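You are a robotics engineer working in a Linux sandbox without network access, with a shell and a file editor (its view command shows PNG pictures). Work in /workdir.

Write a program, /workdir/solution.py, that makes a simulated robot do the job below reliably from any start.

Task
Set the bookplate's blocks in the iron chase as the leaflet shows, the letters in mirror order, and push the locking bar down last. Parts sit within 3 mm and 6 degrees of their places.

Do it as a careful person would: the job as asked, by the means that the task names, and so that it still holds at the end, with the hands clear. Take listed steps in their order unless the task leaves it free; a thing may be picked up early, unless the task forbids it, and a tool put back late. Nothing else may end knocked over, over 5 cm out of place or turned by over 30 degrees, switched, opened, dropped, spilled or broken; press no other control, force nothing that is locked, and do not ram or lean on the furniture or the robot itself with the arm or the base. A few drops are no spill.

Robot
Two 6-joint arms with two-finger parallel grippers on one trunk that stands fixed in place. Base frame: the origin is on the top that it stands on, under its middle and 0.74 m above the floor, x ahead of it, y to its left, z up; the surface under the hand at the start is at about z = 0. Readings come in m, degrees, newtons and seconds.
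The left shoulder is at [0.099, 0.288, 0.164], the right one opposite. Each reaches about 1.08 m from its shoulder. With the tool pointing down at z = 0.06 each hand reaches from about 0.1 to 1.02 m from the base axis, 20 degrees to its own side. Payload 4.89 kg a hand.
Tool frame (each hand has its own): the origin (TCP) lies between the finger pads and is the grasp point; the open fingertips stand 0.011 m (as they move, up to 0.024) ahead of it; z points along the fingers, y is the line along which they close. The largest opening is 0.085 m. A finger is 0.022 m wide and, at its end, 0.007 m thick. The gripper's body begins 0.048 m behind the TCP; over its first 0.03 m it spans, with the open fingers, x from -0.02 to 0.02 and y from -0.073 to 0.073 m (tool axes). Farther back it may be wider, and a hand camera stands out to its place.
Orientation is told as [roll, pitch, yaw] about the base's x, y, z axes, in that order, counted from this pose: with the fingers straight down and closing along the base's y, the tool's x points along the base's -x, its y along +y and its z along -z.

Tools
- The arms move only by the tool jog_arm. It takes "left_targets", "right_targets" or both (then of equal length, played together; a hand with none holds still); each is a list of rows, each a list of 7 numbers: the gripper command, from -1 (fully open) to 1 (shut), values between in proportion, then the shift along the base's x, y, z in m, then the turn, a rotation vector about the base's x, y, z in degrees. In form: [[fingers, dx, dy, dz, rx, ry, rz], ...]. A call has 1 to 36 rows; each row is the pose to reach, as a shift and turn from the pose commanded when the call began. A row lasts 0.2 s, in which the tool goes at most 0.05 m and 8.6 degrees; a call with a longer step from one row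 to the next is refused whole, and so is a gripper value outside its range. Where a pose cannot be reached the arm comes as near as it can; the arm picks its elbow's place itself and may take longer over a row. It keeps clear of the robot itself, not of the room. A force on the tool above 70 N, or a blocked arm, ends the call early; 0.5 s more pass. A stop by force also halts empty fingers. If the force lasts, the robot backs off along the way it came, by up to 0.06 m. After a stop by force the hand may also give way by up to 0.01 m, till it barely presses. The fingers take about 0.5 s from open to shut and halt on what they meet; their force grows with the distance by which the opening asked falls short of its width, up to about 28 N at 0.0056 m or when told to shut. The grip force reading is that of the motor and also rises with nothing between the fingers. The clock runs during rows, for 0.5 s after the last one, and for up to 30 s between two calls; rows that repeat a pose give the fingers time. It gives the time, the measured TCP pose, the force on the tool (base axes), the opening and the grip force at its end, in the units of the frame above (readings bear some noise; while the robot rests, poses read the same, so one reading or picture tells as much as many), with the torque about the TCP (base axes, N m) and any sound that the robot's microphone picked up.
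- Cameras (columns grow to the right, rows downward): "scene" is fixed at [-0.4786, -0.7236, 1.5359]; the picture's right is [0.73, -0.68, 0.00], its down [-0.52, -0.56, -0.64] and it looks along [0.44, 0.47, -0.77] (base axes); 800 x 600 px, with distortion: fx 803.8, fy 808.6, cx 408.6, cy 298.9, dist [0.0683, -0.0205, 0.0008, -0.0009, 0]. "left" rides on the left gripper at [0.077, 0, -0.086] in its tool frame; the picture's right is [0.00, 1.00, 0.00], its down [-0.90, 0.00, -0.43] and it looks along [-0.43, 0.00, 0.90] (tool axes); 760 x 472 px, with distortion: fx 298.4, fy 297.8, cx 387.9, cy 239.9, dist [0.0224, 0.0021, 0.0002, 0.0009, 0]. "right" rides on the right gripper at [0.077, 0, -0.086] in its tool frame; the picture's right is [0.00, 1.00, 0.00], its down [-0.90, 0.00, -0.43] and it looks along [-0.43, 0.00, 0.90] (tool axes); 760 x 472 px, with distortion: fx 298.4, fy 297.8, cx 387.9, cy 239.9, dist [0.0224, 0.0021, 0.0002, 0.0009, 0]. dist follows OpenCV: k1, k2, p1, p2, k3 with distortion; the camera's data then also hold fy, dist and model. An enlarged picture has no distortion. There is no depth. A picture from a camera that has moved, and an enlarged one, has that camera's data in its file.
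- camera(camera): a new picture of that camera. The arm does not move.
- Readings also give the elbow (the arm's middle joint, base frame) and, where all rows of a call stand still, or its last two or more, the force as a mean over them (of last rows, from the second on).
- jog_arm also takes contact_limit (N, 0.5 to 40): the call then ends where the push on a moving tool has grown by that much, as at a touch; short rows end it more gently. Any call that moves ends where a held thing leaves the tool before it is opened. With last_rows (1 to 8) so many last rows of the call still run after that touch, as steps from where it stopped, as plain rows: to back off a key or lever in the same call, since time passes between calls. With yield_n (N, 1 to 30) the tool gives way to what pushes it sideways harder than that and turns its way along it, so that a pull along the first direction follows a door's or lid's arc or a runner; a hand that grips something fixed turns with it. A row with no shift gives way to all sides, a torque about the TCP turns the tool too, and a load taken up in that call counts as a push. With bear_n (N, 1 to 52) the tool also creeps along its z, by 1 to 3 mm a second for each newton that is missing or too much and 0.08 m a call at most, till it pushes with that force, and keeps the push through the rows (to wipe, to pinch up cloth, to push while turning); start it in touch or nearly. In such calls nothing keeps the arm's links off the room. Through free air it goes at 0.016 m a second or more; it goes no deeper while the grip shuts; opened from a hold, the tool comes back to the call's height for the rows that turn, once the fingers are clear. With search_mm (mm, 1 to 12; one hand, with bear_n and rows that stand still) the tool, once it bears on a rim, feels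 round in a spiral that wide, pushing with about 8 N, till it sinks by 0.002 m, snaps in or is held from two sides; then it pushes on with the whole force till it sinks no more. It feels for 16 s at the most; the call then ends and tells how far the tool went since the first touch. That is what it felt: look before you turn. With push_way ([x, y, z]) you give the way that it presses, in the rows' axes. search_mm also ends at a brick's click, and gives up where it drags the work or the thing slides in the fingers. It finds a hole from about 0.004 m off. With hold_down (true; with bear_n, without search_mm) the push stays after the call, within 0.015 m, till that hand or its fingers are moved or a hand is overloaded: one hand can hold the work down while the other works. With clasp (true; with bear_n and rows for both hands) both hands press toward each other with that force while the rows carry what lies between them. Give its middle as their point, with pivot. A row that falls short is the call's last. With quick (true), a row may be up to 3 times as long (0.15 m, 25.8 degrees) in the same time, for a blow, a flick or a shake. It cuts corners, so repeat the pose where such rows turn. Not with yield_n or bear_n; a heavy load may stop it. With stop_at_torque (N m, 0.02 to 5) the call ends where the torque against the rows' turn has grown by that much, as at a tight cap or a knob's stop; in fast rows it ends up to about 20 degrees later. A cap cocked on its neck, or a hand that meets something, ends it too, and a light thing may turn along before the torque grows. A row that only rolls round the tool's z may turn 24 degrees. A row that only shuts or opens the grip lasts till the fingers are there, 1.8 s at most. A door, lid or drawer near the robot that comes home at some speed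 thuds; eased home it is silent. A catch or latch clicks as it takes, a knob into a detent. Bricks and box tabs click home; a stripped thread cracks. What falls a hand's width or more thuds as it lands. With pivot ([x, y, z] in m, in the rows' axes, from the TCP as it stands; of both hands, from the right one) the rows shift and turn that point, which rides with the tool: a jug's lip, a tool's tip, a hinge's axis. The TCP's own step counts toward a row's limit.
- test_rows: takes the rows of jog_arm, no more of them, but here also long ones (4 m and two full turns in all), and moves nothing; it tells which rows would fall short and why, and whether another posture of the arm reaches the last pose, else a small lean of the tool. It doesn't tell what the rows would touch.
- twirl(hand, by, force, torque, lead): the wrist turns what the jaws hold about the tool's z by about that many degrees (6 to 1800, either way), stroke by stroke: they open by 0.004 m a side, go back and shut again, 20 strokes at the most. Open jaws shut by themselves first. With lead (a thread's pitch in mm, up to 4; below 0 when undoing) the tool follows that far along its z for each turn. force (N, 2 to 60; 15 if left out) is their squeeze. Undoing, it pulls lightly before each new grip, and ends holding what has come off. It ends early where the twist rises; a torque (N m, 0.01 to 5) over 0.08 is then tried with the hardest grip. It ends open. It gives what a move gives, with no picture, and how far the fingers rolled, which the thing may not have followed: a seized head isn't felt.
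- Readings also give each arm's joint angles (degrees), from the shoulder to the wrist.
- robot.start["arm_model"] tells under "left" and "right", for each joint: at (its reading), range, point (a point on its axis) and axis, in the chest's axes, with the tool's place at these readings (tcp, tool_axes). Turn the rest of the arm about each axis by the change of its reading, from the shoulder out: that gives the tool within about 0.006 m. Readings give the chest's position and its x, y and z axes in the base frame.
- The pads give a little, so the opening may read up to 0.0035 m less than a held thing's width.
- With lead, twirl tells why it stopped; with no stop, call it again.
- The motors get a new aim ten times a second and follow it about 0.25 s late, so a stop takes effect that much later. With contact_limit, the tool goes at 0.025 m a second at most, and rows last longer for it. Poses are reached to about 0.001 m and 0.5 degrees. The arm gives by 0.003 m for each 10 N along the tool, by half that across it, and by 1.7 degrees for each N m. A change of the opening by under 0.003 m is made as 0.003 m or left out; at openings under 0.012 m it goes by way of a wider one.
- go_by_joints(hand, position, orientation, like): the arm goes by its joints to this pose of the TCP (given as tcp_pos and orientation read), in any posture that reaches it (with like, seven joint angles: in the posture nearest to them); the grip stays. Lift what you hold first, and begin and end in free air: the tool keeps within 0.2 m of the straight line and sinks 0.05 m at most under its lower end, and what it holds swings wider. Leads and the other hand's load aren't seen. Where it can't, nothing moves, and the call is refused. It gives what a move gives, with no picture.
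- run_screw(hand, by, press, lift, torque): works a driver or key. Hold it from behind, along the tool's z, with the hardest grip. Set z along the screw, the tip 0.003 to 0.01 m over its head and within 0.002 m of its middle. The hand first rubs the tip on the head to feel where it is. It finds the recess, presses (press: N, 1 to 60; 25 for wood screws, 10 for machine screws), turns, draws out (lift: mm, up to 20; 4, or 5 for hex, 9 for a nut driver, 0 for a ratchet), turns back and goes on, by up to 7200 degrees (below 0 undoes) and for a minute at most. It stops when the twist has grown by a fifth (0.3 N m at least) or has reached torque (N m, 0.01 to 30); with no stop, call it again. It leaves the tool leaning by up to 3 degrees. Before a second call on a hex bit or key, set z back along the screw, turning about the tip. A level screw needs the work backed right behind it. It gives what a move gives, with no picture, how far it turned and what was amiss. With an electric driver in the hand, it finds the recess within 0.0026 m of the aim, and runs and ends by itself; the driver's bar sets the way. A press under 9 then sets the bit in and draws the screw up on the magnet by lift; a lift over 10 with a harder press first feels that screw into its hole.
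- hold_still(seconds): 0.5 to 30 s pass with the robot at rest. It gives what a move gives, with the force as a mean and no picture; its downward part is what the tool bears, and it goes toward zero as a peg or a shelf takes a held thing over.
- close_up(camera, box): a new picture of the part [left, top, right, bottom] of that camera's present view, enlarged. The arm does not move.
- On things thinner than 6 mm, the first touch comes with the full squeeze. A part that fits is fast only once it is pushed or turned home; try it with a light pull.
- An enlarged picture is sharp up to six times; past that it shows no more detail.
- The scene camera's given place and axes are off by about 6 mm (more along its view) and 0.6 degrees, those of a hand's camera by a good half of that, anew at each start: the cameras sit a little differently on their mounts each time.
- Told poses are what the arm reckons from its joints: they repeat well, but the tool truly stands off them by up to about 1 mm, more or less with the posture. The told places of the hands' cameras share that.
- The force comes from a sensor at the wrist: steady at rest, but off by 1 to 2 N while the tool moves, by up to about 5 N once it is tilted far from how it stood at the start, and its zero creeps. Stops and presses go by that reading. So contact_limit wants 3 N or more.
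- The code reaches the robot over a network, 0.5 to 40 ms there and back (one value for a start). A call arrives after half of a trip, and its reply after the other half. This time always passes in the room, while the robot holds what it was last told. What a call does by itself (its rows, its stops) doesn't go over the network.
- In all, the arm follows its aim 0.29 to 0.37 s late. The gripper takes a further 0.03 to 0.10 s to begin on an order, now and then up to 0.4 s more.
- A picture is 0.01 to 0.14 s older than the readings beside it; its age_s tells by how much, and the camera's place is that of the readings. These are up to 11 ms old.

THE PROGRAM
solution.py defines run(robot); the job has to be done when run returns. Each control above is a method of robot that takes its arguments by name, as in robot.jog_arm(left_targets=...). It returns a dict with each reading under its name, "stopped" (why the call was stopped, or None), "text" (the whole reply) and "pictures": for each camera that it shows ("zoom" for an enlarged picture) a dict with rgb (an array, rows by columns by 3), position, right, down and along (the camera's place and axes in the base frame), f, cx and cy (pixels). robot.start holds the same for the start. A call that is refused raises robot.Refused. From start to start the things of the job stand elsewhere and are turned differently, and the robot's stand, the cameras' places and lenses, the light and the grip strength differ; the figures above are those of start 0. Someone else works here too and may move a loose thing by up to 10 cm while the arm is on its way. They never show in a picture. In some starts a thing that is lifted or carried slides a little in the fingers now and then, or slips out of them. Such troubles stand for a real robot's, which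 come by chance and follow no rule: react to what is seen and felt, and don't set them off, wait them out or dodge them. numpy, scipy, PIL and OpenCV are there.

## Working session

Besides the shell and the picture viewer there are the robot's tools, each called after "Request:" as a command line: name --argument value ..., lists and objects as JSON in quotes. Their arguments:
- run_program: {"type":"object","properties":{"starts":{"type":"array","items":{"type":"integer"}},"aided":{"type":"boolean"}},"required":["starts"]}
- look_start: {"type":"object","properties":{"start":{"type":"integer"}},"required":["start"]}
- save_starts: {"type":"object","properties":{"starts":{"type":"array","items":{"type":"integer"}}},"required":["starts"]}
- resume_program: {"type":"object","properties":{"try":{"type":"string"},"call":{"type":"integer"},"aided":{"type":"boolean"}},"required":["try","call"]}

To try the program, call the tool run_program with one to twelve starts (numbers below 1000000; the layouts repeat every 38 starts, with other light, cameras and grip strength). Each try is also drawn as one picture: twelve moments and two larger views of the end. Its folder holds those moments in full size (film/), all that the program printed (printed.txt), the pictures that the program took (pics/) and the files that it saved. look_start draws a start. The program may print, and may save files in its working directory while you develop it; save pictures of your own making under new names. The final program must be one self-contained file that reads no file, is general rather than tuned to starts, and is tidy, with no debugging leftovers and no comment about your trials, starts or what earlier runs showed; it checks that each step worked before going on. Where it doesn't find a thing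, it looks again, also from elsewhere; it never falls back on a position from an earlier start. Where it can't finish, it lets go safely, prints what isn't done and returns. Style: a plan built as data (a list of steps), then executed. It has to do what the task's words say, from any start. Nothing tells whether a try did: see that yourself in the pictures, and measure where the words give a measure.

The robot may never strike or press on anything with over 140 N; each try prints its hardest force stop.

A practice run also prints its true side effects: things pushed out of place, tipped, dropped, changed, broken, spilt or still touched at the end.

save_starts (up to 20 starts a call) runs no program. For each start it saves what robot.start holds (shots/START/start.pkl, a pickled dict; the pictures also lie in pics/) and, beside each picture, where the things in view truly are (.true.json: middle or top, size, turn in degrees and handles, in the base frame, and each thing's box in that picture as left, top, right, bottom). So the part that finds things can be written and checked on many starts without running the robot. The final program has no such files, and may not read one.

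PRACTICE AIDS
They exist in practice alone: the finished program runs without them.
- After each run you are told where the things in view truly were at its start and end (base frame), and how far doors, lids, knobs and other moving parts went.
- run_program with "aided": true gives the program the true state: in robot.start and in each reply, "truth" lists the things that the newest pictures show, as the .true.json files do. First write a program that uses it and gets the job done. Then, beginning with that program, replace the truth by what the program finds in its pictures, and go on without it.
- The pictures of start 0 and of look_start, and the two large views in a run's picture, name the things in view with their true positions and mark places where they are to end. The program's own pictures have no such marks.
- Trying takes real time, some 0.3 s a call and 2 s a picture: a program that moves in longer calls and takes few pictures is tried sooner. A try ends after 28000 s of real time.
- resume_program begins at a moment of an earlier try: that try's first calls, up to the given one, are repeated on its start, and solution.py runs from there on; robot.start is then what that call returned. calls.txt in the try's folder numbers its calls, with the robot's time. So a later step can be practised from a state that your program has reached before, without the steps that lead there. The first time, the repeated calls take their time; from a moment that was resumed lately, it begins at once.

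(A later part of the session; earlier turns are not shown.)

View /workdir/tmp/m.jpg

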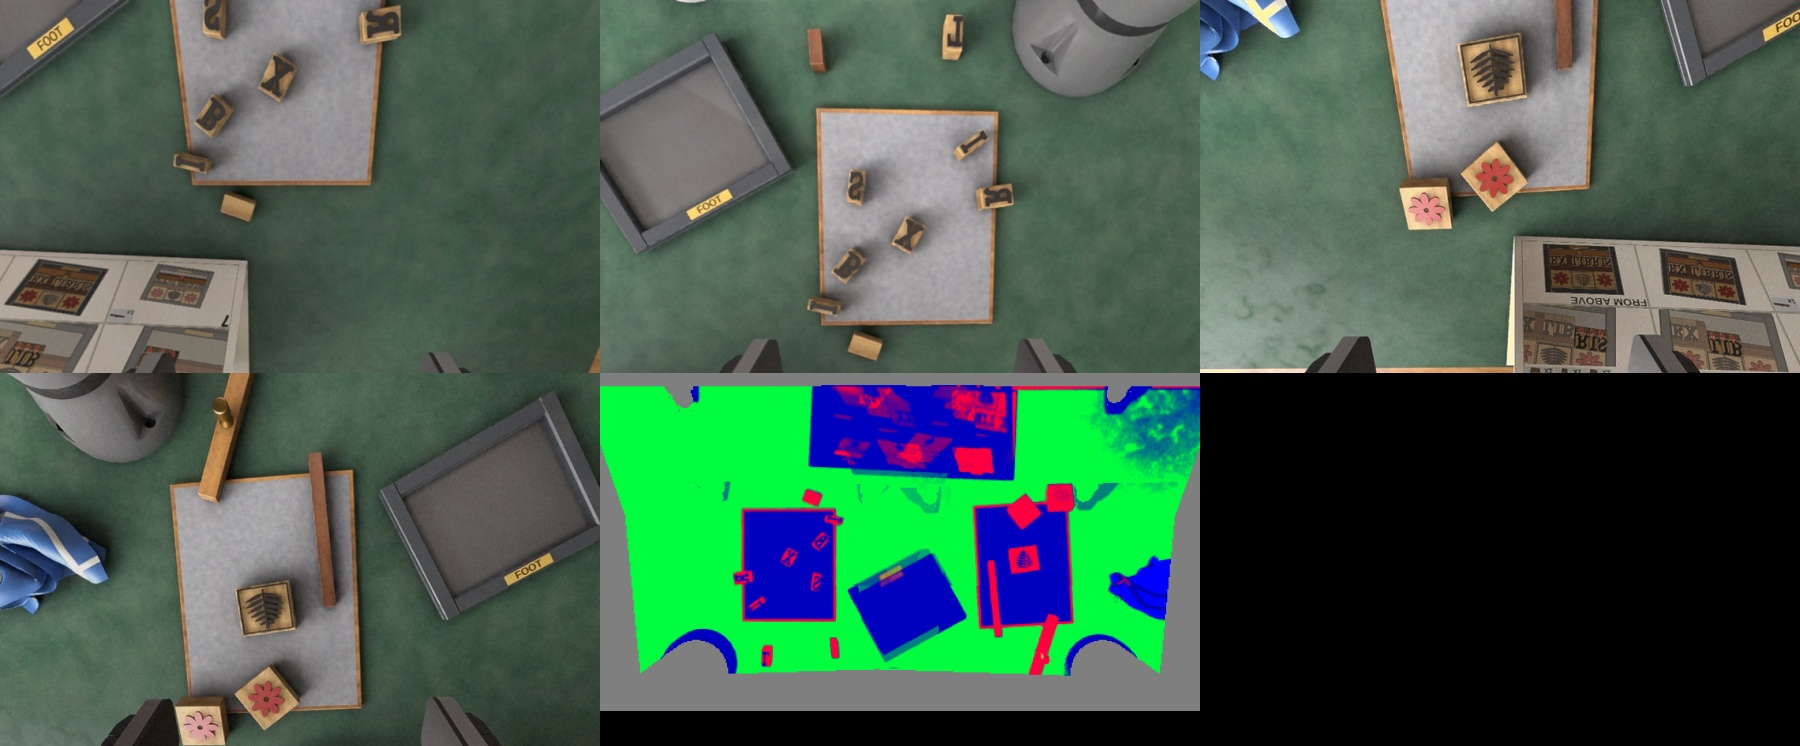

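```bash
cd /workdir && ls && wc -l src/* && cat build.sh && cat src/a_base.py src/b_arm.py
```

```text
build.sh
dev.py
fmtp.py
kin0.py
lg
lib0.py
mont.py
pics
rec.py
runs
shots
solution.py
src
start0
survey.py
survey2.py
t_cal.py
t_ch2.py
t_chart.py
t_chase.py
t_col.py
t_colour.py
t_fit.py
t_glyph.py
t_mock.py
t_outl.py
t_rec.py
t_rec2.py
t_show.py
tmp
truthdb.py
   168 src/a_base.py
   216 src/b_arm.py
   133 src/d_fit.py
   192 src/e_shapes.py
   210 src/f_find.py
   219 src/g_room.py
   316 src/h_bench.py
    37 src/i_plan.py
    99 src/j_grips.py
   209 src/k_handle.py
   279 src/l_job.py
    56 src/x_collect.py
    53 src/x_debug.py
     4 src/x_prep.py
    21 src/x_util.py
  2212 total
#!/bin/bash
cd /workdir/src; cat a_base.py b_arm.py d_fit.py e_shapes.py f_find.py g_room.py h_bench.py i_plan.py j_grips.py k_handle.py l_job.py x_debug.py $@ > ../solution.py; cd ..; python3 -c "import solution"
import collections
import functools
import itertools
import math
from dataclasses import dataclass

import cv2
import numpy as np
from scipy import ndimage
from scipy.spatial.distance import cdist
from scipy.spatial.transform import Rotation

MM = 0.001
X, Y, Z = np.eye(3)
TOOL_DOWN = np.diag([-1.0, 1.0, -1.0])


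class Trouble(Exception):
    """A step did not work."""


# ----------------------------------------------------------------------------------------------
# Geometry
# ----------------------------------------------------------------------------------------------

def unit(v):
    return np.asarray(v, float) / np.linalg.norm(v)


def turn(axis, degrees):
    """Rotation matrix about an axis."""
    return cv2.Rodrigues(unit(axis) * math.radians(degrees))[0]


def rotvec(matrix):
    return Rotation.from_matrix(matrix).as_rotvec()


def angle_between(a, b):
    return math.degrees(math.acos(np.clip(unit(a) @ unit(b), -1, 1)))


def turning(a, b):
    """The shortest rotation that takes direction a to direction b."""
    axis = np.cross(a, b)
    return turn(axis if np.linalg.norm(axis) > 1e-9 else np.cross(a, [1, 0, 0.1]), angle_between(a, b))


def compass(degrees):
    return np.array([math.cos(math.radians(degrees)), math.sin(math.radians(degrees)), 0])


def heading(v):
    return math.degrees(math.atan2(v[1], v[0]))


def wrap(degrees, period=360):
    return (degrees + period / 2) % period - period / 2


def ramp(values, zero, one):
    return np.clip((values - zero) / (one - zero), 0, 1)


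class Pose:
    """A rigid placement: position p and axes R (as columns)."""

    def __init__(self, p=(0, 0, 0), R=None):
        self.p = np.array(p, float)
        self.R = np.eye(3) if R is None else np.array(R, float)

    def __matmul__(self, other):
        return Pose(self.R @ other.p + self.p, self.R @ other.R)

    def __call__(self, points):
        return np.asarray(points) @ self.R.T + self.p

    def inv(self):
        return Pose(-self.R.T @ self.p, self.R.T)

    def shifted(self, by):
        return Pose(self.p + by, self.R)

    def nudged(self, step):
        """Moved by a shift and a rotation vector, both in its own axes."""
        return self @ Pose(step[:3], cv2.Rodrigues(np.array(step[3:6], float))[0])

    def degrees_to(self, other):
        return math.degrees(np.linalg.norm(rotvec(other.R @ self.R.T)))

    def between(self, other, share):
        spin = cv2.Rodrigues(rotvec(other.R @ self.R.T) * share)[0]
        return Pose(self.p + (other.p - self.p) * share, spin @ self.R)

    @property
    def yaw(self):
        return heading(self.R[:, 0])

    @property
    def tilt(self):
        return angle_between(self.R[:, 2], Z)


class Chain:
    """Forward and inverse kinematics of one arm, from the robot's own arm model."""

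    JOINTS = [0, 1, 3, 4, 5, 6]

    def __init__(self, start, side):
        model = start["arm_model"][side]
        chest = Pose(start["chest position"], np.array(start["chest axes"]).T)
        self.home = np.radians(model["at"])[self.JOINTS]
        self.range = np.radians(model["range"])[self.JOINTS]
        self.points = chest(model["point"])[self.JOINTS]
        self.axes = np.array([unit(chest.R @ model["axis"][j]) for j in self.JOINTS])
        axes = Rotation.from_matrix(np.array(model["tool_axes"]).T).as_matrix()
        self.tool = chest @ Pose(model["tcp"], axes)
        self.base = self.points[0] * [1, 1, 0]

    def forward(self, q):
        """The tool's pose, and a point and the axis of every joint."""
        R, t, points, axes = np.eye(3), np.zeros(3), [], []
        for point, axis, angle in zip(self.points, self.axes, q - self.home):
            points.append(R @ point + t)
            axes.append(R @ axis)
            R = R @ cv2.Rodrigues(axis * angle)[0]
            t = points[-1] - R @ point
        return Pose(t, R) @ self.tool, np.array(points), np.array(axes)

    def balls(self, q):
        """The links as balls (x, y, z, radius): those at the base, and those that reach out."""
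        tool, (hub, shoulder, elbow, wrist, bend, flange), _ = self.forward(q)
        knuckle = flange - 0.1 * tool.R[:, 2]

        def link(a, b, radius, count):
            return np.c_[np.linspace(a, b, count), np.full(count, radius)]

        return (np.r_[link(self.base + 0.01 * Z, hub + 0.02 * Z, 0.066, 6), link(hub, shoulder, 0.063, 4),
                      link(shoulder, elbow + shoulder - hub, 0.056, 9)],
                np.r_[link(elbow, wrist, 0.05, 7), link(wrist, bend, 0.055, 3),
                      link(bend, knuckle, 0.055, 3), link(knuckle, flange, 0.046, 3)])

    def solve(self, goal, near=None):
        """Joint angles for a tool pose, in the arm's usual posture or near a given one."""
        if near is None:
            q = self.home.copy()
            swing = wrap(heading(goal.p - self.base) - heading(self.tool.p - self.base))
            q[0] += math.radians(swing) * self.axes[0][2]
            pose, _, axes = self.forward(q)
            roll = rotvec(goal.R @ pose.R.T) @ axes[5]
            q[5] += roll
        else:
            q = near.copy()
        for _ in range(40):
            pose, points, axes = self.forward(q)
            error = np.r_[goal.p - pose.p, 0.3 * rotvec(goal.R @ pose.R.T)]
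            if np.linalg.norm(error) < 2e-5:
                break
            jacobian = np.c_[np.cross(axes, pose.p - points), 0.3 * axes].T
            step = np.linalg.solve(jacobian.T @ jacobian + 1e-5 * np.eye(6), jacobian.T @ error)
            q += step * min(1.0, 0.5 / np.abs(step).max())
        else:
            return None
        if near is None:
            q[5] = math.radians(wrap(math.degrees(q[5])))
        spare = np.radians([2, 2, 8, 3, 3, 3])
        inside = np.all(q > self.range[:, 0] + spare) and np.all(q < self.range[:, 1] - spare)
        return q if inside and math.sin(q[4]) > (0.4 if near is None else 0.1) else None


# ----------------------------------------------------------------------------------------------
# Arms and their cameras
# ----------------------------------------------------------------------------------------------

FULL_OPENING = 85 * MM
PAD_HALF_WIDTH = 11 * MM
CAMERA = Pose([0.077, 0, -0.086], np.array([[0, 1, 0], unit([-0.903, 0, -0.43]),
                                            unit([-0.43, 0, 0.903])]).T)
SIGHT = unit([-0.14, 0, 0.99])  # a line of sight, in tool axes, that passes clear of the fingers
CAMERA_BALLS = np.array([[80, 0, -94, 30], [52, 0, -115, 22]]) * MM


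def tip_lead(gap):
    """How far the fingertips stand ahead of the TCP at an opening."""
    return np.interp(gap / MM, [0, 17, 34, 38, 55, 85], [23.9, 24.3, 23.2, 22.9, 20.2, 10.9]) * MM


def gripper_balls(gap):
    """The gripper as balls (x, y, z, radius) in the tool's frame."""
    inner, tip = gap / MM / 2, tip_lead(gap) / MM
    finger = [(x, inner + y, tip - z, 0.3)
              for x in (-11, -5.5, 0, 5.5, 11) for y in (0.5, 7) for z in (0, 9, 20)]
    finger += [(x, inner + 3.5, tip - z, 4.5) for x in (-7, 0, 7) for z in range(4, 36, 7)]
    finger += [(0, inner + 14, tip - 42, 14), (0, inner + 17, tip - 58, 15),
               (0, 40, -76, 22), (0, 12, -70, 22)]
    body = [(0, 0, -100, 40), (0, 0, -130, 42)]
    return np.r_[finger, np.array(finger) * [1, -1, 1, 1], body] * MM


def carried(pose, balls):
    return np.c_[pose(balls[:, :3]), balls[:, 3]]


def screened(eye, points, balls):
    """Whether any of the balls lies between the eye and each point."""
    rays, centres = np.reshape(points, (-1, 3)) - eye, balls[:, :3] - eye
    lengths = np.linalg.norm(rays, axis=1, keepdims=True)
    ahead = rays / lengths @ centres.T
    nearest = np.clip(ahead, 0, lengths)
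    apart = np.sum(centres ** 2, axis=1) - 2 * nearest * ahead + nearest ** 2
    return np.any(apart < balls[:, 3] ** 2, axis=1).reshape(np.shape(points)[:-1])


FELT_HUE = np.array([0.92, 1.18, 0.965])
BURNT_WOOD = np.array([290, 245, 165])  # stands in for what is overexposed


def white_balance(rgb):
    """Gains that give the green felt in a wide view its true hue."""
    red, green, blue = np.moveaxis(rgb + 1.0, 2, 0)
    felt = (green > 1.1 * red) & (green > 1.1 * blue)
    gains = FELT_HUE / np.median(rgb[felt] / green[felt, None], axis=0)
    return gains / gains.mean()


class View:
    """An undistorted picture with the place of the hand camera that took it."""

    def __init__(self, picture, arm, screens):
        if arm.gains is None:
            arm.gains = white_balance(picture["rgb"])
        rgb = np.float32(picture["rgb"])
        self.burnt = ramp(cv2.blur(rgb, (3, 3))[..., :2].min(axis=2, keepdims=True), 228, 246)
        self.rgb = np.float32(rgb * arm.gains * (1 - self.burnt) + BURNT_WOOD * self.burnt)
        self.f = picture["f"]
        self.centre = np.array([picture["cx"], picture["cy"]], float)
        axes = np.array([picture["right"], picture["down"], picture["along"]]).T
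        self.told = Pose(picture["position"], Rotation.from_matrix(axes).as_matrix())
        self.arm, self.screens = arm, screens

    @property
    def pose(self):
        return self.told @ self.arm.mount_error

    def evidence(self):
        return colour_evidence(self.rgb) * (1 - self.burnt) + np.float32([0.6, 0, 0, 0.4]) * self.burnt

    def project(self, points):
        local = self.pose.inv()(points)
        return local[..., :2] / np.maximum(local[..., 2:], 1e-3) * self.f + self.centre

    def scale(self, point):
        """Pixels a metre at a point."""
        return self.f / max(0.02, self.pose.inv()(point)[2])

    def frames(self, points, border=0):
        at = self.project(points)
        size = np.array(self.rgb.shape[1::-1])
        return np.all((at > border) & (at < size - 1 - border), axis=-1)

    def sees(self, points, border=0):
        """Whether points lie in the picture and aren't hidden by the robot."""
        seen = self.frames(points, border)
        seen[seen] = ~screened(self.pose.p, points[seen], self.screens)
        return seen


class Arm:
    """One arm: its readings, its moves and its camera."""

    def __init__(self, robot, side):
        self.robot, self.side = robot, side
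        self.sign = 1 if side == "left" else -1
        self.chain = Chain(robot.start, side)
        self.lens = robot.start["pictures"][side]
        self.mount_error, self.gains = Pose(), None
        self.fingers = -1.0
        self.read(robot.start)

    def read(self, reply):
        axes = Rotation.from_euler("xyz", reply[self.side + "_orientation"], degrees=True)
        self.pose = Pose(reply[self.side + "_tcp_pos"], axes.as_matrix() @ TOOL_DOWN)
        self.q = np.radians(reply[self.side + "_joint angles"])[Chain.JOINTS]
        self.gap = reply[self.side + "_finger_gap"]
        self.force = np.array(reply[self.side + "_wrist_force"])

    def rows(self, poses):
        """Rows for a list of poses; the turn runs on smoothly beyond half a turn."""
        rows, last = [], np.zeros(3)
        for pose in poses:
            spin = np.degrees(rotvec(pose.R @ self.pose.R.T))
            if spin.any():
                spin = min((spin + k * 360 * unit(spin) for k in (-1, 0, 1)),
                           key=lambda s: np.linalg.norm(s - last))
            last = spin
            rows.append([float(v) for v in (self.fingers, *(pose.p - self.pose.p), *spin)])
        return {self.side + "_targets": rows}

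    def play(self, poses, **options):
        """Runs through the poses, one a row. Returns whether a touch ended the move."""
        while poses:
            poses = self.line(self.pose, poses[0])[:-1] + poses
            count = 1
            while count < min(35, len(poses)) and self.pose.degrees_to(poses[count]) < 170:
                count += 1
            reply = self.robot.jog_arm(**self.rows(poses[:count] + [poses[count - 1]]), **options)
            self.read(reply)
            if reply["stopped"]:
                if "contact_limit" in options and "force on the tool changed" in reply["stopped"]:
                    return True
                raise Trouble(reply["stopped"])
            if np.linalg.norm(self.pose.p - poses[count - 1].p) > 6 * MM and not options:
                raise Trouble("the arm fell short")
            poses = poses[count:]
        return False

    def can_follow(self, poses):
        """Asks the robot whether every pose along a way is in reach."""
        picks = np.unique(np.round(np.linspace(0, len(poses) - 1, 36)).astype(int))
        try:
            text = self.robot.test_rows(**self.rows([poses[k] for k in picks]))["text"]
        except self.robot.Refused:
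            return False
        return "fall short" not in text

    def move(self, goal, step=0.04):
        """Goes in a straight line."""
        self.play(self.line(self.pose, goal, step))

    def feel(self, goal, step=0.5 * MM, limit=3):
        """Goes in a straight line until it touches something. Returns whether it did."""
        return self.play(self.line(self.pose, goal, step), contact_limit=limit)

    def open_to(self, gap):
        self.fingers = float(np.clip(1 - 2 * gap / FULL_OPENING, -1, 1))
        self.play([self.pose] * 2)

    @staticmethod
    def line(start, goal, step=0.04):
        """Poses along a straight line."""
        count = max(1, math.ceil(max(np.linalg.norm(goal.p - start.p) / max(step, 1e-6),
                                     start.degrees_to(goal) / 8.3)))
        return [start.between(goal, k / count) for k in range(1, count + 1)]

    def sweep(self, start, q_start, goal, q_goal):
        """Poses and joint angles along a line in the joints, at evenly changing height."""
        count = 1
        while True:
            shares = np.linspace(0, 1, count + 1)
            angles = [q_start + s * (q_goal - q_start) for s in shares]
            poses = [self.chain.forward(q)[0] for q in angles]
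            off_start, off_goal = start.p - poses[0].p, goal.p - poses[-1].p
            for s, pose in zip(shares, poses):
                pose.p += off_start * (1 - s) + off_goal * s
                pose.p[2] = start.p[2] * (1 - s) + goal.p[2] * s
            poses[0], poses[-1] = start, goal
            longest = max(max(np.linalg.norm(a.p - b.p) / 0.039, a.degrees_to(b) / 8)
                          for a, b in zip(poses, poses[1:]))
            if longest <= 1:
                return poses[1:], angles[1:]
            count = max(count + 1, int(count * longest))

    @staticmethod
    def looking(target, eye, yaw):
        """The tool pose that puts the camera at eye, with the target in clear sight."""
        axes = turn(Z, yaw) @ TOOL_DOWN
        axes = turning(axes @ SIGHT, np.asarray(target) - eye) @ axes
        return Pose(eye - axes @ CAMERA.p, axes)

    def picture(self, target, span, screens):
        """An enlarged picture about a point, at least span high there."""
        local = (self.pose @ CAMERA).inv()(target)
        height, width = self.lens["rgb"].shape[:2]
        f = self.lens["f"]
        middle = local[:2] / local[2] * f + [self.lens["cx"], self.lens["cy"]]
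        stretch = np.linalg.norm(local) / local[2]
        half = np.clip(span / 2 * f / local[2] * stretch, height / 12, height / 2)
        half = np.array([half * width / height, half])
        middle = np.clip(middle, half, [width, height] - half)
        box = [int(round(v)) for v in (*(middle - half), *(middle + half))]
        reply = self.robot.close_up(camera=self.side, box=box)
        return View(reply["pictures"]["zoom"], self,
                    np.r_[screens, carried(self.pose, gripper_balls(self.gap))])
```

```bash
cd /workdir && cat src/k_handle.py src/l_job.py
```

```text
# ----------------------------------------------------------------------------------------------
# Lifting parts and laying them down
# ----------------------------------------------------------------------------------------------

HOVER = 35 * MM


@dataclass
class Hold:
    """A block in a hand. seat is its pose in the tool's frame."""
    arm: Arm
    block: Block
    grip: Grip
    seat: Pose

    @property
    def pose(self):
        return self.arm.pose @ self.seat

    @property
    def load(self):
        return block_balls(self.block, self.seat)


class Handler(Bench):
    """Finds parts, lifts them and lays them down."""

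    def __init__(self, robot):
        super().__init__(robot)
        self.hold = None

    def find(self, block):
        """The part that is the block, or a fallen one that may turn out to be it."""
        family = family_of(block)
        for _ in range(4):
            for part in [part for part in self.loose if not part.score]:
                self.loose.remove(part)
                self.inspect(part.pose.p, part.block.radius, [family_of(part.block)])
            matches = [part for part in self.loose if part.block is block
                       or not part.upright and family_of(part.block) == family]
            if matches:
                return min(matches, key=lambda part: (part.snags, not part.upright, part.block is not block))
            if family not in self.lacking():
                self.loose = [part for part in self.loose if family_of(part.block) != family]
            self.take_stock(self.survey())
        raise Trouble(f"the {block.name} block is not to be found")

    # -- picking up -----------------------------------------------------------------------------

    def approach(self, arm, tool, width, solids):
        """An opening with which the fingers can come down to a grip, and the joint angles there."""
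        if (np.linalg.norm((tool([0, 0, -0.24]) - arm.chain.base)[:2]) < 0.22
                or self.room(carried(tool, np.r_[gripper_balls(width), CAMERA_BALLS]), solids) < 1.5 * MM):
            return None, None
        q, poses = arm.chain.solve(tool), [tool.shifted(Z * up) for up in (0, 10 * MM, 20 * MM)]
        for opening in width + np.array([18, 12, 8]) * MM if q is not None else ():
            if opening < FULL_OPENING and self.free(arm, poses, [q] * 3, opening, solids, 2 * MM):
                return opening, q
        return None, None

    def way_down(self, arm, tool, opening):
        self.use(arm)
        arm.fingers = 1 - 2 * opening / FULL_OPENING
        return self.way_to(arm, tool.shifted(Z * HOVER), beyond=[tool])

    def confirm(self, arm, part):
        """Looks from just above whether a part still lies as it did."""
        vertical = np.abs(part.up) > 0.5
        leeway = np.r_[np.where(vertical, 0.5 * MM, 5 * MM), np.where(vertical, 10, 1)]
        view = self.snap(arm, part.pose.p, 2.8 * part.block.radius)
        seen = fitted(part.block, part.pose, [view], leeway=leeway)
        off = part.pose.inv() @ seen.pose
        debug('hover', part.block.name, off.p / MM, np.degrees(rotvec(off.R)), 'fit %.2f like %.2f/%.2f' % (seen.fit, seen.likeness, part.likeness))
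        if (seen.likeness < 0.5 * part.likeness or seen.fit < 0.15
                or np.linalg.norm((seen.pose.p - part.pose.p)[:2]) > 4 * MM):
            keep('hover_' + part.block.name, view, part.block, seen.pose)
            raise Trouble(f"the {part.block.name} block no longer lies where it did")

    def pick(self, arm, part, grip, legs):
        tool = part.pose @ grip.tool
        self.follow(arm, legs)
        self.loose.remove(part)
        self.confirm(arm, part)
        if arm.feel(tool, 3 * MM, limit=5):
            raise Trouble(f"the fingers met something on their way to the {part.block.name} block")
        arm.open_to(0)
        debug('gripped', part.block.name, 'gap %.1f of %.1f' % (arm.gap / MM, grip.width / MM), arm.force)
        if not grip.holds_at(arm.gap):
            raise Trouble(f"the fingers missed the {part.block.name} block")
        self.hold = Hold(arm, part.block, grip, grip.tool.inv())
        arm.move(arm.pose.shifted(Z * 20 * MM), 10 * MM)

    # -- laying down ----------------------------------------------------------------------------

    def let_go(self, by):
        arm, self.hold = self.hold.arm, None
        arm.open_to(arm.gap + by)
        arm.move(arm.pose.shifted(Z * HOVER), 15 * MM)

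    def clearings(self, near, solids):
        """Free places on the table and on the boards, as (x, y, height), the best first."""
        spots = np.stack(np.meshgrid(np.arange(0.14, 0.47, 0.02), np.arange(-0.5, 0.51, 0.02), [0.0]),
                         -1).reshape(-1, 3)
        edge = np.full(len(spots), 1.0)
        for board in self.boards:
            spots[board.covers(spots), 2] = BOARD_HEIGHT
            beyond = np.abs(board.pose.inv()(spots))[:, :2] - board.half[:2]
            edge = np.minimum(edge, np.abs(beyond.max(axis=1)))
        things = [solid for solid in solids if all(solid is not board for board in self.boards)]
        space = np.min([solid.distance(spots + Z * 5 * MM) for solid in things], axis=0)
        reach = np.min([np.linalg.norm(spots - arm.chain.base, axis=1) for arm in self.arms], axis=0)
        good = (edge > 25 * MM) & (space > 36 * MM) & (reach > 0.2) & (self.leaflet.distance(spots) > 0.08)
        cost = (np.linalg.norm(spots - near, axis=1) - 6 * np.minimum(space, 0.07)
                - 3 * np.minimum(edge, 0.04) + 0.2 * (reach < 0.29))
        return spots[good][np.argsort(cost[good])]

    def handy(self, part, solids):
        """Whether a part that lay so could be taken up for its next move."""
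        grips = setting_grips(part.block) if part.upright else [
            way.grip for way in rightings(part) if 15 < way.cost < 17 or way.cost < 3]
        return any(self.approach(arm, part.pose @ grip.tool, grip.width, solids)[0]
                   for arm in self.arms for grip in grips)

    def landings(self, arm, block, transfer, start, solids):
        """Poses on free places in which a block can be let go."""
        grip, axes = transfer.grip, turning(transfer.up, Z) @ transfer.tilt
        lying = Pose(-Z * (block.corners @ axes[2]).min(), axes)
        hand = np.r_[gripper_balls(grip.width + 16 * MM), gripper_balls(grip.width), CAMERA_BALLS]
        if self.room(carried(lying @ grip.tool, hand), []) < 2 * MM:
            return
        footprint = lying(block_balls(block, Pose())[:, :3]) * [1, 1, 0]
        halo = footprint + np.sign(footprint) * 10 * MM + Z * 3 * MM
        now = heading((start.R @ (axes @ grip.tool.R).T)[:, 0])
        for spot in self.clearings(start.p * [1, 1, 0], solids)[:160:2]:
            for spin in (0, 45, -45, 90, -90, 135, -135, 180):
                place = Pose(spot, turn(Z, now + spin))
                pose, tool = place @ lying, place @ lying @ grip.tool
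                if (np.linalg.norm((tool([0, 0, -0.24]) - arm.chain.base)[:2]) < 0.27
                        or spot[2] > 0 and not any(board.covers(place(footprint * 0.8)).all() for board in self.boards)
                        or self.room(np.c_[place(halo), np.zeros(len(halo))], solids) < 2.5 * MM
                        or self.room(carried(tool, hand), solids) < 2 * MM):
                    continue
                q = arm.chain.solve(tool)
                if (q is not None and self.free(arm, [tool], [q], grip.width, solids, 2 * MM)
                        and self.handy(Part(block, Pose(pose.p, pose.R @ transfer.tilt.T)), solids)):
                    yield pose

    def put_down(self, transfer):
        """Lays the held block on a free place."""
        arm, block = self.hold.arm, self.hold.block
        for pose in itertools.islice(self.landings(arm, block, transfer, arm.pose, self.solids()), 20):
            tool = pose @ transfer.grip.tool
            legs = self.way_to(arm, tool.shifted(Z * 20 * MM), self.hold.load, beyond=[tool])
            if legs:
                self.follow(arm, legs)
                touched = arm.feel(tool.shifted(-Z * 8 * MM), 1.5 * MM)
                debug('put down', block.name, pose.p / MM, touched, (arm.pose.p - tool.p) / MM)
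                self.let_go(16 * MM)
                self.loose.append(Part(block, Pose(pose.p, pose.R @ transfer.tilt.T)))
                return
        raise Trouble("there is no free place to lay a block on")

    def restage(self, part):
        """Stands a part up, or moves it to where it is easier to take. Returns whether it did."""
        solids = self.solids(but=part)
        for kind in (rightings, shifts):
            options = {arm: [] for arm in self.arms_for(part.pose.p)}
            for transfer, (rank, arm) in itertools.product(kind(part), enumerate(options)):
                tool = part.pose @ transfer.grip.tool
                opening, q = self.approach(arm, tool, transfer.grip.width, solids)
                if opening:
                    tight = max(0, 45 - self.elbow_room(arm, carried(tool, gripper_balls(opening)), q) / MM)
                    cost = transfer.cost + 3 * tight + 15 * rank - (opening - transfer.grip.width) / MM
                    options[arm].append((cost, transfer, tool, opening))
            for arm in sorted(options, key=lambda arm: min([math.inf] + [way[0] for way in options[arm]])):
                for _, transfer, tool, opening in sorted(options[arm], key=lambda way: way[0])[:30]:
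                    if next(self.landings(arm, part.block, transfer, tool, solids), None):
                        legs = self.way_down(arm, tool, opening)
                        if legs:
                            debug('restage', kind.__name__, part.block.name, arm.side, 'lean %.0f' % angle_between(tool.R[:, 2], -Z), transfer.up, 'left %.0f' % angle_between(transfer.tilt @ transfer.up, transfer.up), 'askew', transfer.grip.askew)
                            self.pick(arm, part, transfer.grip, legs)
                            self.put_down(transfer)
                            return True
        return False

    def make_handy(self, part):
        """Restages a part, or else a neighbour that may be in the fingers' way."""
        near = sorted(self.loose, key=lambda other: np.linalg.norm(other.pose.p - part.pose.p))
        for other in near[:3]:
            if (np.linalg.norm(other.pose.p - part.pose.p) < part.block.radius + other.block.radius + 0.05
                    and self.restage(other)):
                return
        part.snags += 1
        raise Trouble(f"the {part.block.name} block can't be gripped where it lies")

    def clear_hands(self):
        """Lays down what is held, and raises the hand."""
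        for arm in [arm for arm in self.arms if arm not in self.parked]:
            if self.hold and self.hold.grip.holds_at(arm.gap):
                arm.move(arm.pose.shifted(Z * max(0.01, 0.04 - arm.pose(self.hold.load[:, :3])[:, 2].min())), 10 * MM)
                up = Part(self.hold.block, self.hold.pose).up
                self.put_down(Transfer(0, Grip(self.hold.seat.inv(), arm.gap), up, np.eye(3)))
            else:
                if arm.fingers > 0.99 and arm.gap > 3 * MM:
                    arm.open_to(arm.gap + 8 * MM)
                arm.move(arm.pose.shifted(Z * max(0.0, 0.09 - arm.pose.p[2])), 15 * MM)
        self.hold = None


# ----------------------------------------------------------------------------------------------
# The job
# ----------------------------------------------------------------------------------------------

class Compositor(Handler):
    """Carries out the plan. Offsets from a block's place are in mm, along the chase's axes."""

    def prepare(self):
        for arm in self.arms:
            arm.move(arm.pose.shifted(Z * max(0.01, 0.34 - arm.pose.p[2])))
            arm.move(arm.pose.shifted(X * min(0.0, 0.55 - arm.pose.p[0])))
        views = self.survey()
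        for arm in sorted(self.arms, key=lambda arm: arm in self.parked):
            self.calibrate(arm)
        self.take_stock(views)

    # -- bringing a block to the chase ----------------------------------------------------------

    def fetch(self, part, step):
        """Picks a part up in the way that its setting needs. Returns whether that was possible."""
        block, solids = part.block, self.solids(but=part)
        if block is not step.block or not part.upright or not part.flat and block.colour == BROWN:
            return False
        poses = [part.pose @ Pose(R=turn(Z, half)) for half in ((0, 180) if block.two_way else (0,))]
        for arm in self.arms_for(part.pose.p):
            ways = []
            for grip in setting_grips(block):
                there = self.chase @ step.place @ grip.tool
                q_there = self.approach(arm, there.shifted(Z * 20 * MM), grip.width, [self.leaflet])[1]
                if q_there is None or abs(q_there[5]) > math.radians(168):
                    continue
                for pose in poses:
                    opening, q = self.approach(arm, pose @ grip.tool, grip.width, solids)
                    if opening:
                        ways.append((abs(q_there[5] - q[5]) - opening / MM / 5, grip, pose, opening))
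            for _, grip, pose, opening in sorted(ways, key=lambda way: way[0]):
                legs = self.way_down(arm, pose @ grip.tool, opening)
                if legs:
                    part.pose = pose
                    self.pick(arm, part, grip, legs)
                    return True
        return False

    def tool_for(self, step, u=0.0, v=0.0, up=0.0, dip=0.0):
        """The tool pose with the held block off its place, its right end dipped by some degrees."""
        off = Pose(np.array([u, v, up]) * MM, turn(Y, dip))
        return self.chase @ step.place @ off @ self.hold.seat.inv()

    def offset(self, step):
        return (self.chase @ step.place).inv()(self.hold.pose.p) / MM

    def carry_over(self, step):
        """Brings the held block near its place, where no other wood shows behind it."""
        hold = self.hold
        wood = [solid for part in self.parts for solid in solids_of(part)] + self.boards + [Chase.label(self.chase)]
        outline = hold.seat(block_balls(hold.block, Pose())[:, :3] * (1 + 3 * MM / hold.block.half))
        outline = outline[outline[:, 0] > -25 * MM]

        def clutter(tool):
            eye = tool(CAMERA.p)
            rays = tool(outline) - eye
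            behind = np.array([eye + rays * (z - eye[2]) / rays[:, 2:] for z in (0.004, 0.012, 0.018, 0.025)])
            return np.mean(np.min([solid.distance(behind) for solid in wood], axis=(0, 1)) < 2 * MM)

        offsets = [(-5, -4)] if hold.block.rims else itertools.product(range(-65, 26, 15), range(-64, 0, 10))
        tools = [(300 * clutter(self.tool_for(step, u, v, 34)) + math.hypot(u, v), self.tool_for(step, u, v, 34))
                 for u, v in offsets]
        for _, tool in sorted(tools, key=lambda option: option[0])[:12]:
            legs = self.way_to(hold.arm, tool, hold.load, beyond=[self.tool_for(step)])
            if legs:
                return self.follow(hold.arm, legs)
        raise Trouble("there is no clear way to the chase")

    def check_hold(self):
        """Measures how the block sits in the fingers."""
        hold, block = self.hold, self.hold.block
        far_end = carried(hold.arm.pose, np.array([[-75, 0, -5, 50]]) * MM)
        view = self.snap(hold.arm, hold.pose.p, 2.6 * block.radius, far_end)
        closing, upward = np.abs(hold.seat.R[1]) > 0.7, np.array([False, False, True])

        def measured(sag, tilt):
            leeway = np.r_[np.where(closing, 0.5 * MM, np.where(upward, sag, 4 * MM)),
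                           np.where(closing, tilt, np.where(upward, 3 if block.name == "bar" else 0.7, 0.02))]
            pose = fit_pose(block, hold.pose, [view], np.array([3, 2.5, 2]) * MM, leeway)[0]
            return fitted(block, pose, [view], leeway=leeway)

        firm, slid = measured(0.05 * MM, 0.05), measured(4 * MM, 10)
        seen = slid if block.rims or slid.fit > firm.fit + 0.25 else firm
        for tag, each in (('firm', firm), ('slid', slid)):
            off = hold.pose.inv() @ each.pose
            if each is seen or not block.rims: debug('in hand', tag, '*' * (each is seen), block.name, off.p / MM, np.degrees(rotvec(off.R)), 'fit %.2f like %.2f' % (each.fit, each.likeness))
        keep('hand_' + block.name, view, block, seen.pose)
        if (seen.fit < 0.4 or seen.likeness < 0.3 or np.linalg.norm(seen.pose.p - hold.pose.p) > 6 * MM
                or seen.pose.degrees_to(hold.pose) > 8):
            raise Trouble(f"the {block.name} block has slid in the fingers")
        hold.seat = hold.arm.pose.inv() @ seen.pose

    # -- setting it -----------------------------------------------------------------------------

    def bump(self, step, way, back, beyond=6):
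        """Moves the held block along one of the chase's axes until it touches, and a little back."""
        arm, along = self.hold.arm, self.chase.R @ way
        for _ in range(2):
            touched = arm.feel(arm.pose.shifted(along * (beyond - self.offset(step) @ way) * MM))
            debug('  bump', way, touched, self.offset(step), arm.force)
            if not touched:
                raise Trouble(f"the {step.block.name} block met nothing at its place")
            if self.offset(step) @ way > -2.5:
                break
        if back:
            arm.move(arm.pose.shifted(-along * back * MM))

    def lower(self, step, up, pace=2 * MM):
        """Lowers the held block to a height over the chase's floor."""
        arm = self.hold.arm
        if arm.feel(arm.pose.shifted(Z * (up - self.offset(step)[2]) * MM), pace):
            debug('  blocked', self.offset(step), arm.force)
            if self.offset(step)[2] > 6:
                raise Trouble(f"something is in the way of the {step.block.name} block")
            arm.move(arm.pose.shifted(Z * 1.5 * MM))

    def slide_in(self, step):
        """Sets a block against its right neighbour and the row before it."""
        self.hold.arm.move(self.tool_for(step, -5, -4, 28))
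        if step.way == "close":
            self.lower(step, 15)
            self.bump(step, X, back=0.6)
            self.lower(step, 3, 1 * MM)
        else:
            self.lower(step, 3)
            self.bump(step, X, back=0.15)
        self.bump(step, Y, back=0.15)
        self.bump(step, -Z, back=0)
        self.let_go(8 * MM)

    def dip_in(self, step, v, dip, shy):
        """Brings a full-length part in: right end first and up to the wall, then level."""
        arm, drop = self.hold.arm, step.block.half[0] / MM * math.radians(dip)
        if arm.feel(self.tool_for(step, -shy, v, 14 + drop, dip), 3 * MM):
            raise Trouble(f"something is in the way of the {step.block.name} block")
        self.lower(step, 5.5 + drop, 1 * MM)
        self.bump(step, X, back=0.4, beyond=shy)
        u, v, up = self.offset(step)
        blocked = arm.play([self.tool_for(step, u + 0.02 * dip * share, v, up - drop * share, dip * (1 - share))
                            for share in np.linspace(0, 1, 12)], contact_limit=4)
        debug('  levelled', blocked, self.offset(step), arm.force)

    def lay_strip(self, step):
        """Lays the strip in with room for the fingers, then pushes it up to the ornaments."""
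        arm = self.hold.arm
        arm.move(self.tool_for(step, -8, -15, 28))
        self.dip_in(step, -15, dip=6, shy=8)
        self.lower(step, 3, 1 * MM)
        self.bump(step, -Z, back=0)
        self.let_go(8 * MM)
        arm.fingers, ahead = -0.8, self.chase.R[:, 1]
        tips = step.place.p - Y * (step.block.half[1] + PAD_HALF_WIDTH) - Z * 3.5 * MM
        for closing in (X, -X):
            tool = self.chase @ Grip.at(tips, closing, -Z, 0.9 * FULL_OPENING).tool
            behind = tool.shifted(-ahead * 22 * MM)
            legs = self.way_to(arm, behind.shifted(Z * 32 * MM), beyond=[behind, tool])
            if legs:
                self.follow(arm, legs)
                if arm.feel(behind, 2 * MM):
                    raise Trouble("the fingers can't get behind the strip")
                arm.feel(tool.shifted(-ahead * 3 * MM), 1.5 * MM)
                touched = arm.feel(tool.shifted(ahead * 4 * MM))
                debug('  pushed', touched, (self.chase.R.T @ (arm.pose.p - tool.p)) / MM, arm.force)
                arm.move(arm.pose.shifted(-ahead * 3 * MM))
                arm.move(arm.pose.shifted(Z * HOVER))
                return

    def lock(self, step):
        """Brings the bar in along the letters and pushes it down by its knob."""
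        arm = self.hold.arm
        arm.move(self.tool_for(step, 0, -5, 28))
        self.lower(step, 14)
        self.bump(step, Y, back=0.4)
        self.dip_in(step, self.offset(step)[1], dip=3, shy=4)
        self.bump(step, -Z, back=0)
        self.let_go(16 * MM)
        arm.open_to(0)
        for limit in (4, 10, 20, 40):
            touched = arm.feel(arm.pose.shifted(-Z * (30 if limit == 4 else 14) * MM), 0.85 * MM, limit)
            debug('  press', limit, touched, 'tip z %.1f' % ((arm.pose.p[2] - tip_lead(0)) / MM), arm.force)
        arm.move(arm.pose.shifted(Z * HOVER))

    def insert(self, step):
        self.carry_over(step)
        if not self.measure_chase([self.snap(self.hold.arm, self.chase.p, 0.5)]):
            raise Trouble("the chase is no longer where it was")
        self.check_hold()
        {"strip": self.lay_strip, "lock": self.lock}.get(step.way, self.slide_in)(step)
        self.placed[step] = Part(step.block, self.chase @ step.place)

    # -- checking -------------------------------------------------------------------------------

    def sits(self, step, views, leeway):
        """Whether a block shows at its place, within leeway (mm)."""
        face = step.block.face
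        place = self.chase @ step.place.shifted(Z * (step.block.half[2] - face.half[2]))
        if step.block.rims:
            seen = fitted(face, place, views)
        else:
            patches = [Patch(view, place.p, 1.1 * face.radius, face.radius / 100) for view in views]
            poses = [place.nudged([u, v, 0, 0, 0, 0]) for u in np.arange(-3, 4) * MM for v in np.arange(-3, 4) * MM]
            likeness, pose = max(((np.mean([patch.likeness(face, pose) for patch in patches]), pose)
                                  for pose in poses), key=lambda option: option[0])
            seen = Part(face, pose, likeness=likeness, fit=1)
        off = place.inv() @ seen.pose
        good = (seen.likeness > 0.3 and seen.fit > 0.3 and np.linalg.norm(off.p[:2]) < leeway * MM
                and abs(off.p[2]) < (leeway + 1) * MM and seen.pose.degrees_to(place) < 2 * leeway)
        if not good or step is list(self.placed)[-1] or len(self.placed) == 14:
            debug('  proof', good, step.block.name, off.p / MM, np.degrees(rotvec(off.R)), 'fit %.2f like %.2f' % (seen.fit, seen.likeness))
        return good

    def proofread(self, arm):
        """Looks at what is set. From the first block that is out of place on, all count as loose."""
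        arm.fingers, suspects, views = -1.0, list(self.placed), []
        for azimuth in (0, 90):
            views = self.view_pair(arm, self.chase.p + Z * 0.02, 0.22, self.chase.yaw + azimuth, 14, views)
            if not views or not self.measure_chase(views):
                raise Trouble("the chase is no longer where it was")
            keep('proof', views[-1])
            suspects = [step for step in suspects if not self.sits(step, views[-2:], 3 + 2 * bool(azimuth))]
            if not suspects:
                return
        for step in PLAN[PLAN.index(suspects[0]):]:
            self.placed.pop(step, None)
        raise Trouble(f"the {suspects[0].block.name} block is not in its place")

    # -- the steps in their order ---------------------------------------------------------------

    def advance(self, step):
        """Sets the step's block, or does one move that brings that nearer."""
        part = self.find(step.block)
        floor = Chase.solids(self.chase)[0]
        strays = [other for other in self.loose if other is not part and floor.covers(other.corners).any()]
        if strays:
            self.make_handy(strays[0])
        elif self.fetch(part, step):
            arm = self.hold.arm
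            self.insert(step)
            self.proofread(arm)
        else:
            self.make_handy(part)

    def carry_out(self, plan):
        """Works until all steps are done, or until one has used up its attempts."""
        attempts, upset = collections.Counter(), False
        while todo := [step for step in plan if step not in self.placed]:
            attempts[todo[0]] += 1
            if attempts[todo[0]] > 9:
                return
            try:
                if upset:
                    self.clear_hands()
                    self.take_stock(self.survey())
                upset = False
                self.advance(todo[0])
            except Trouble as trouble:
                print(f"Trying again: {trouble}")
                upset = True


def run(robot):
    compositor = Compositor(robot)
    try:
        compositor.prepare()
        compositor.carry_out(PLAN)
    except Trouble as trouble:
        print(f"Stopped: {trouble}")
    compositor.clear_hands()
    for arm in compositor.arms:
        compositor.park(arm)
    todo = [step.block.name for step in PLAN if step not in compositor.placed]
    print("Not set: " + ", ".join(todo) if todo else "All blocks are set and the bar is locked.")
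```

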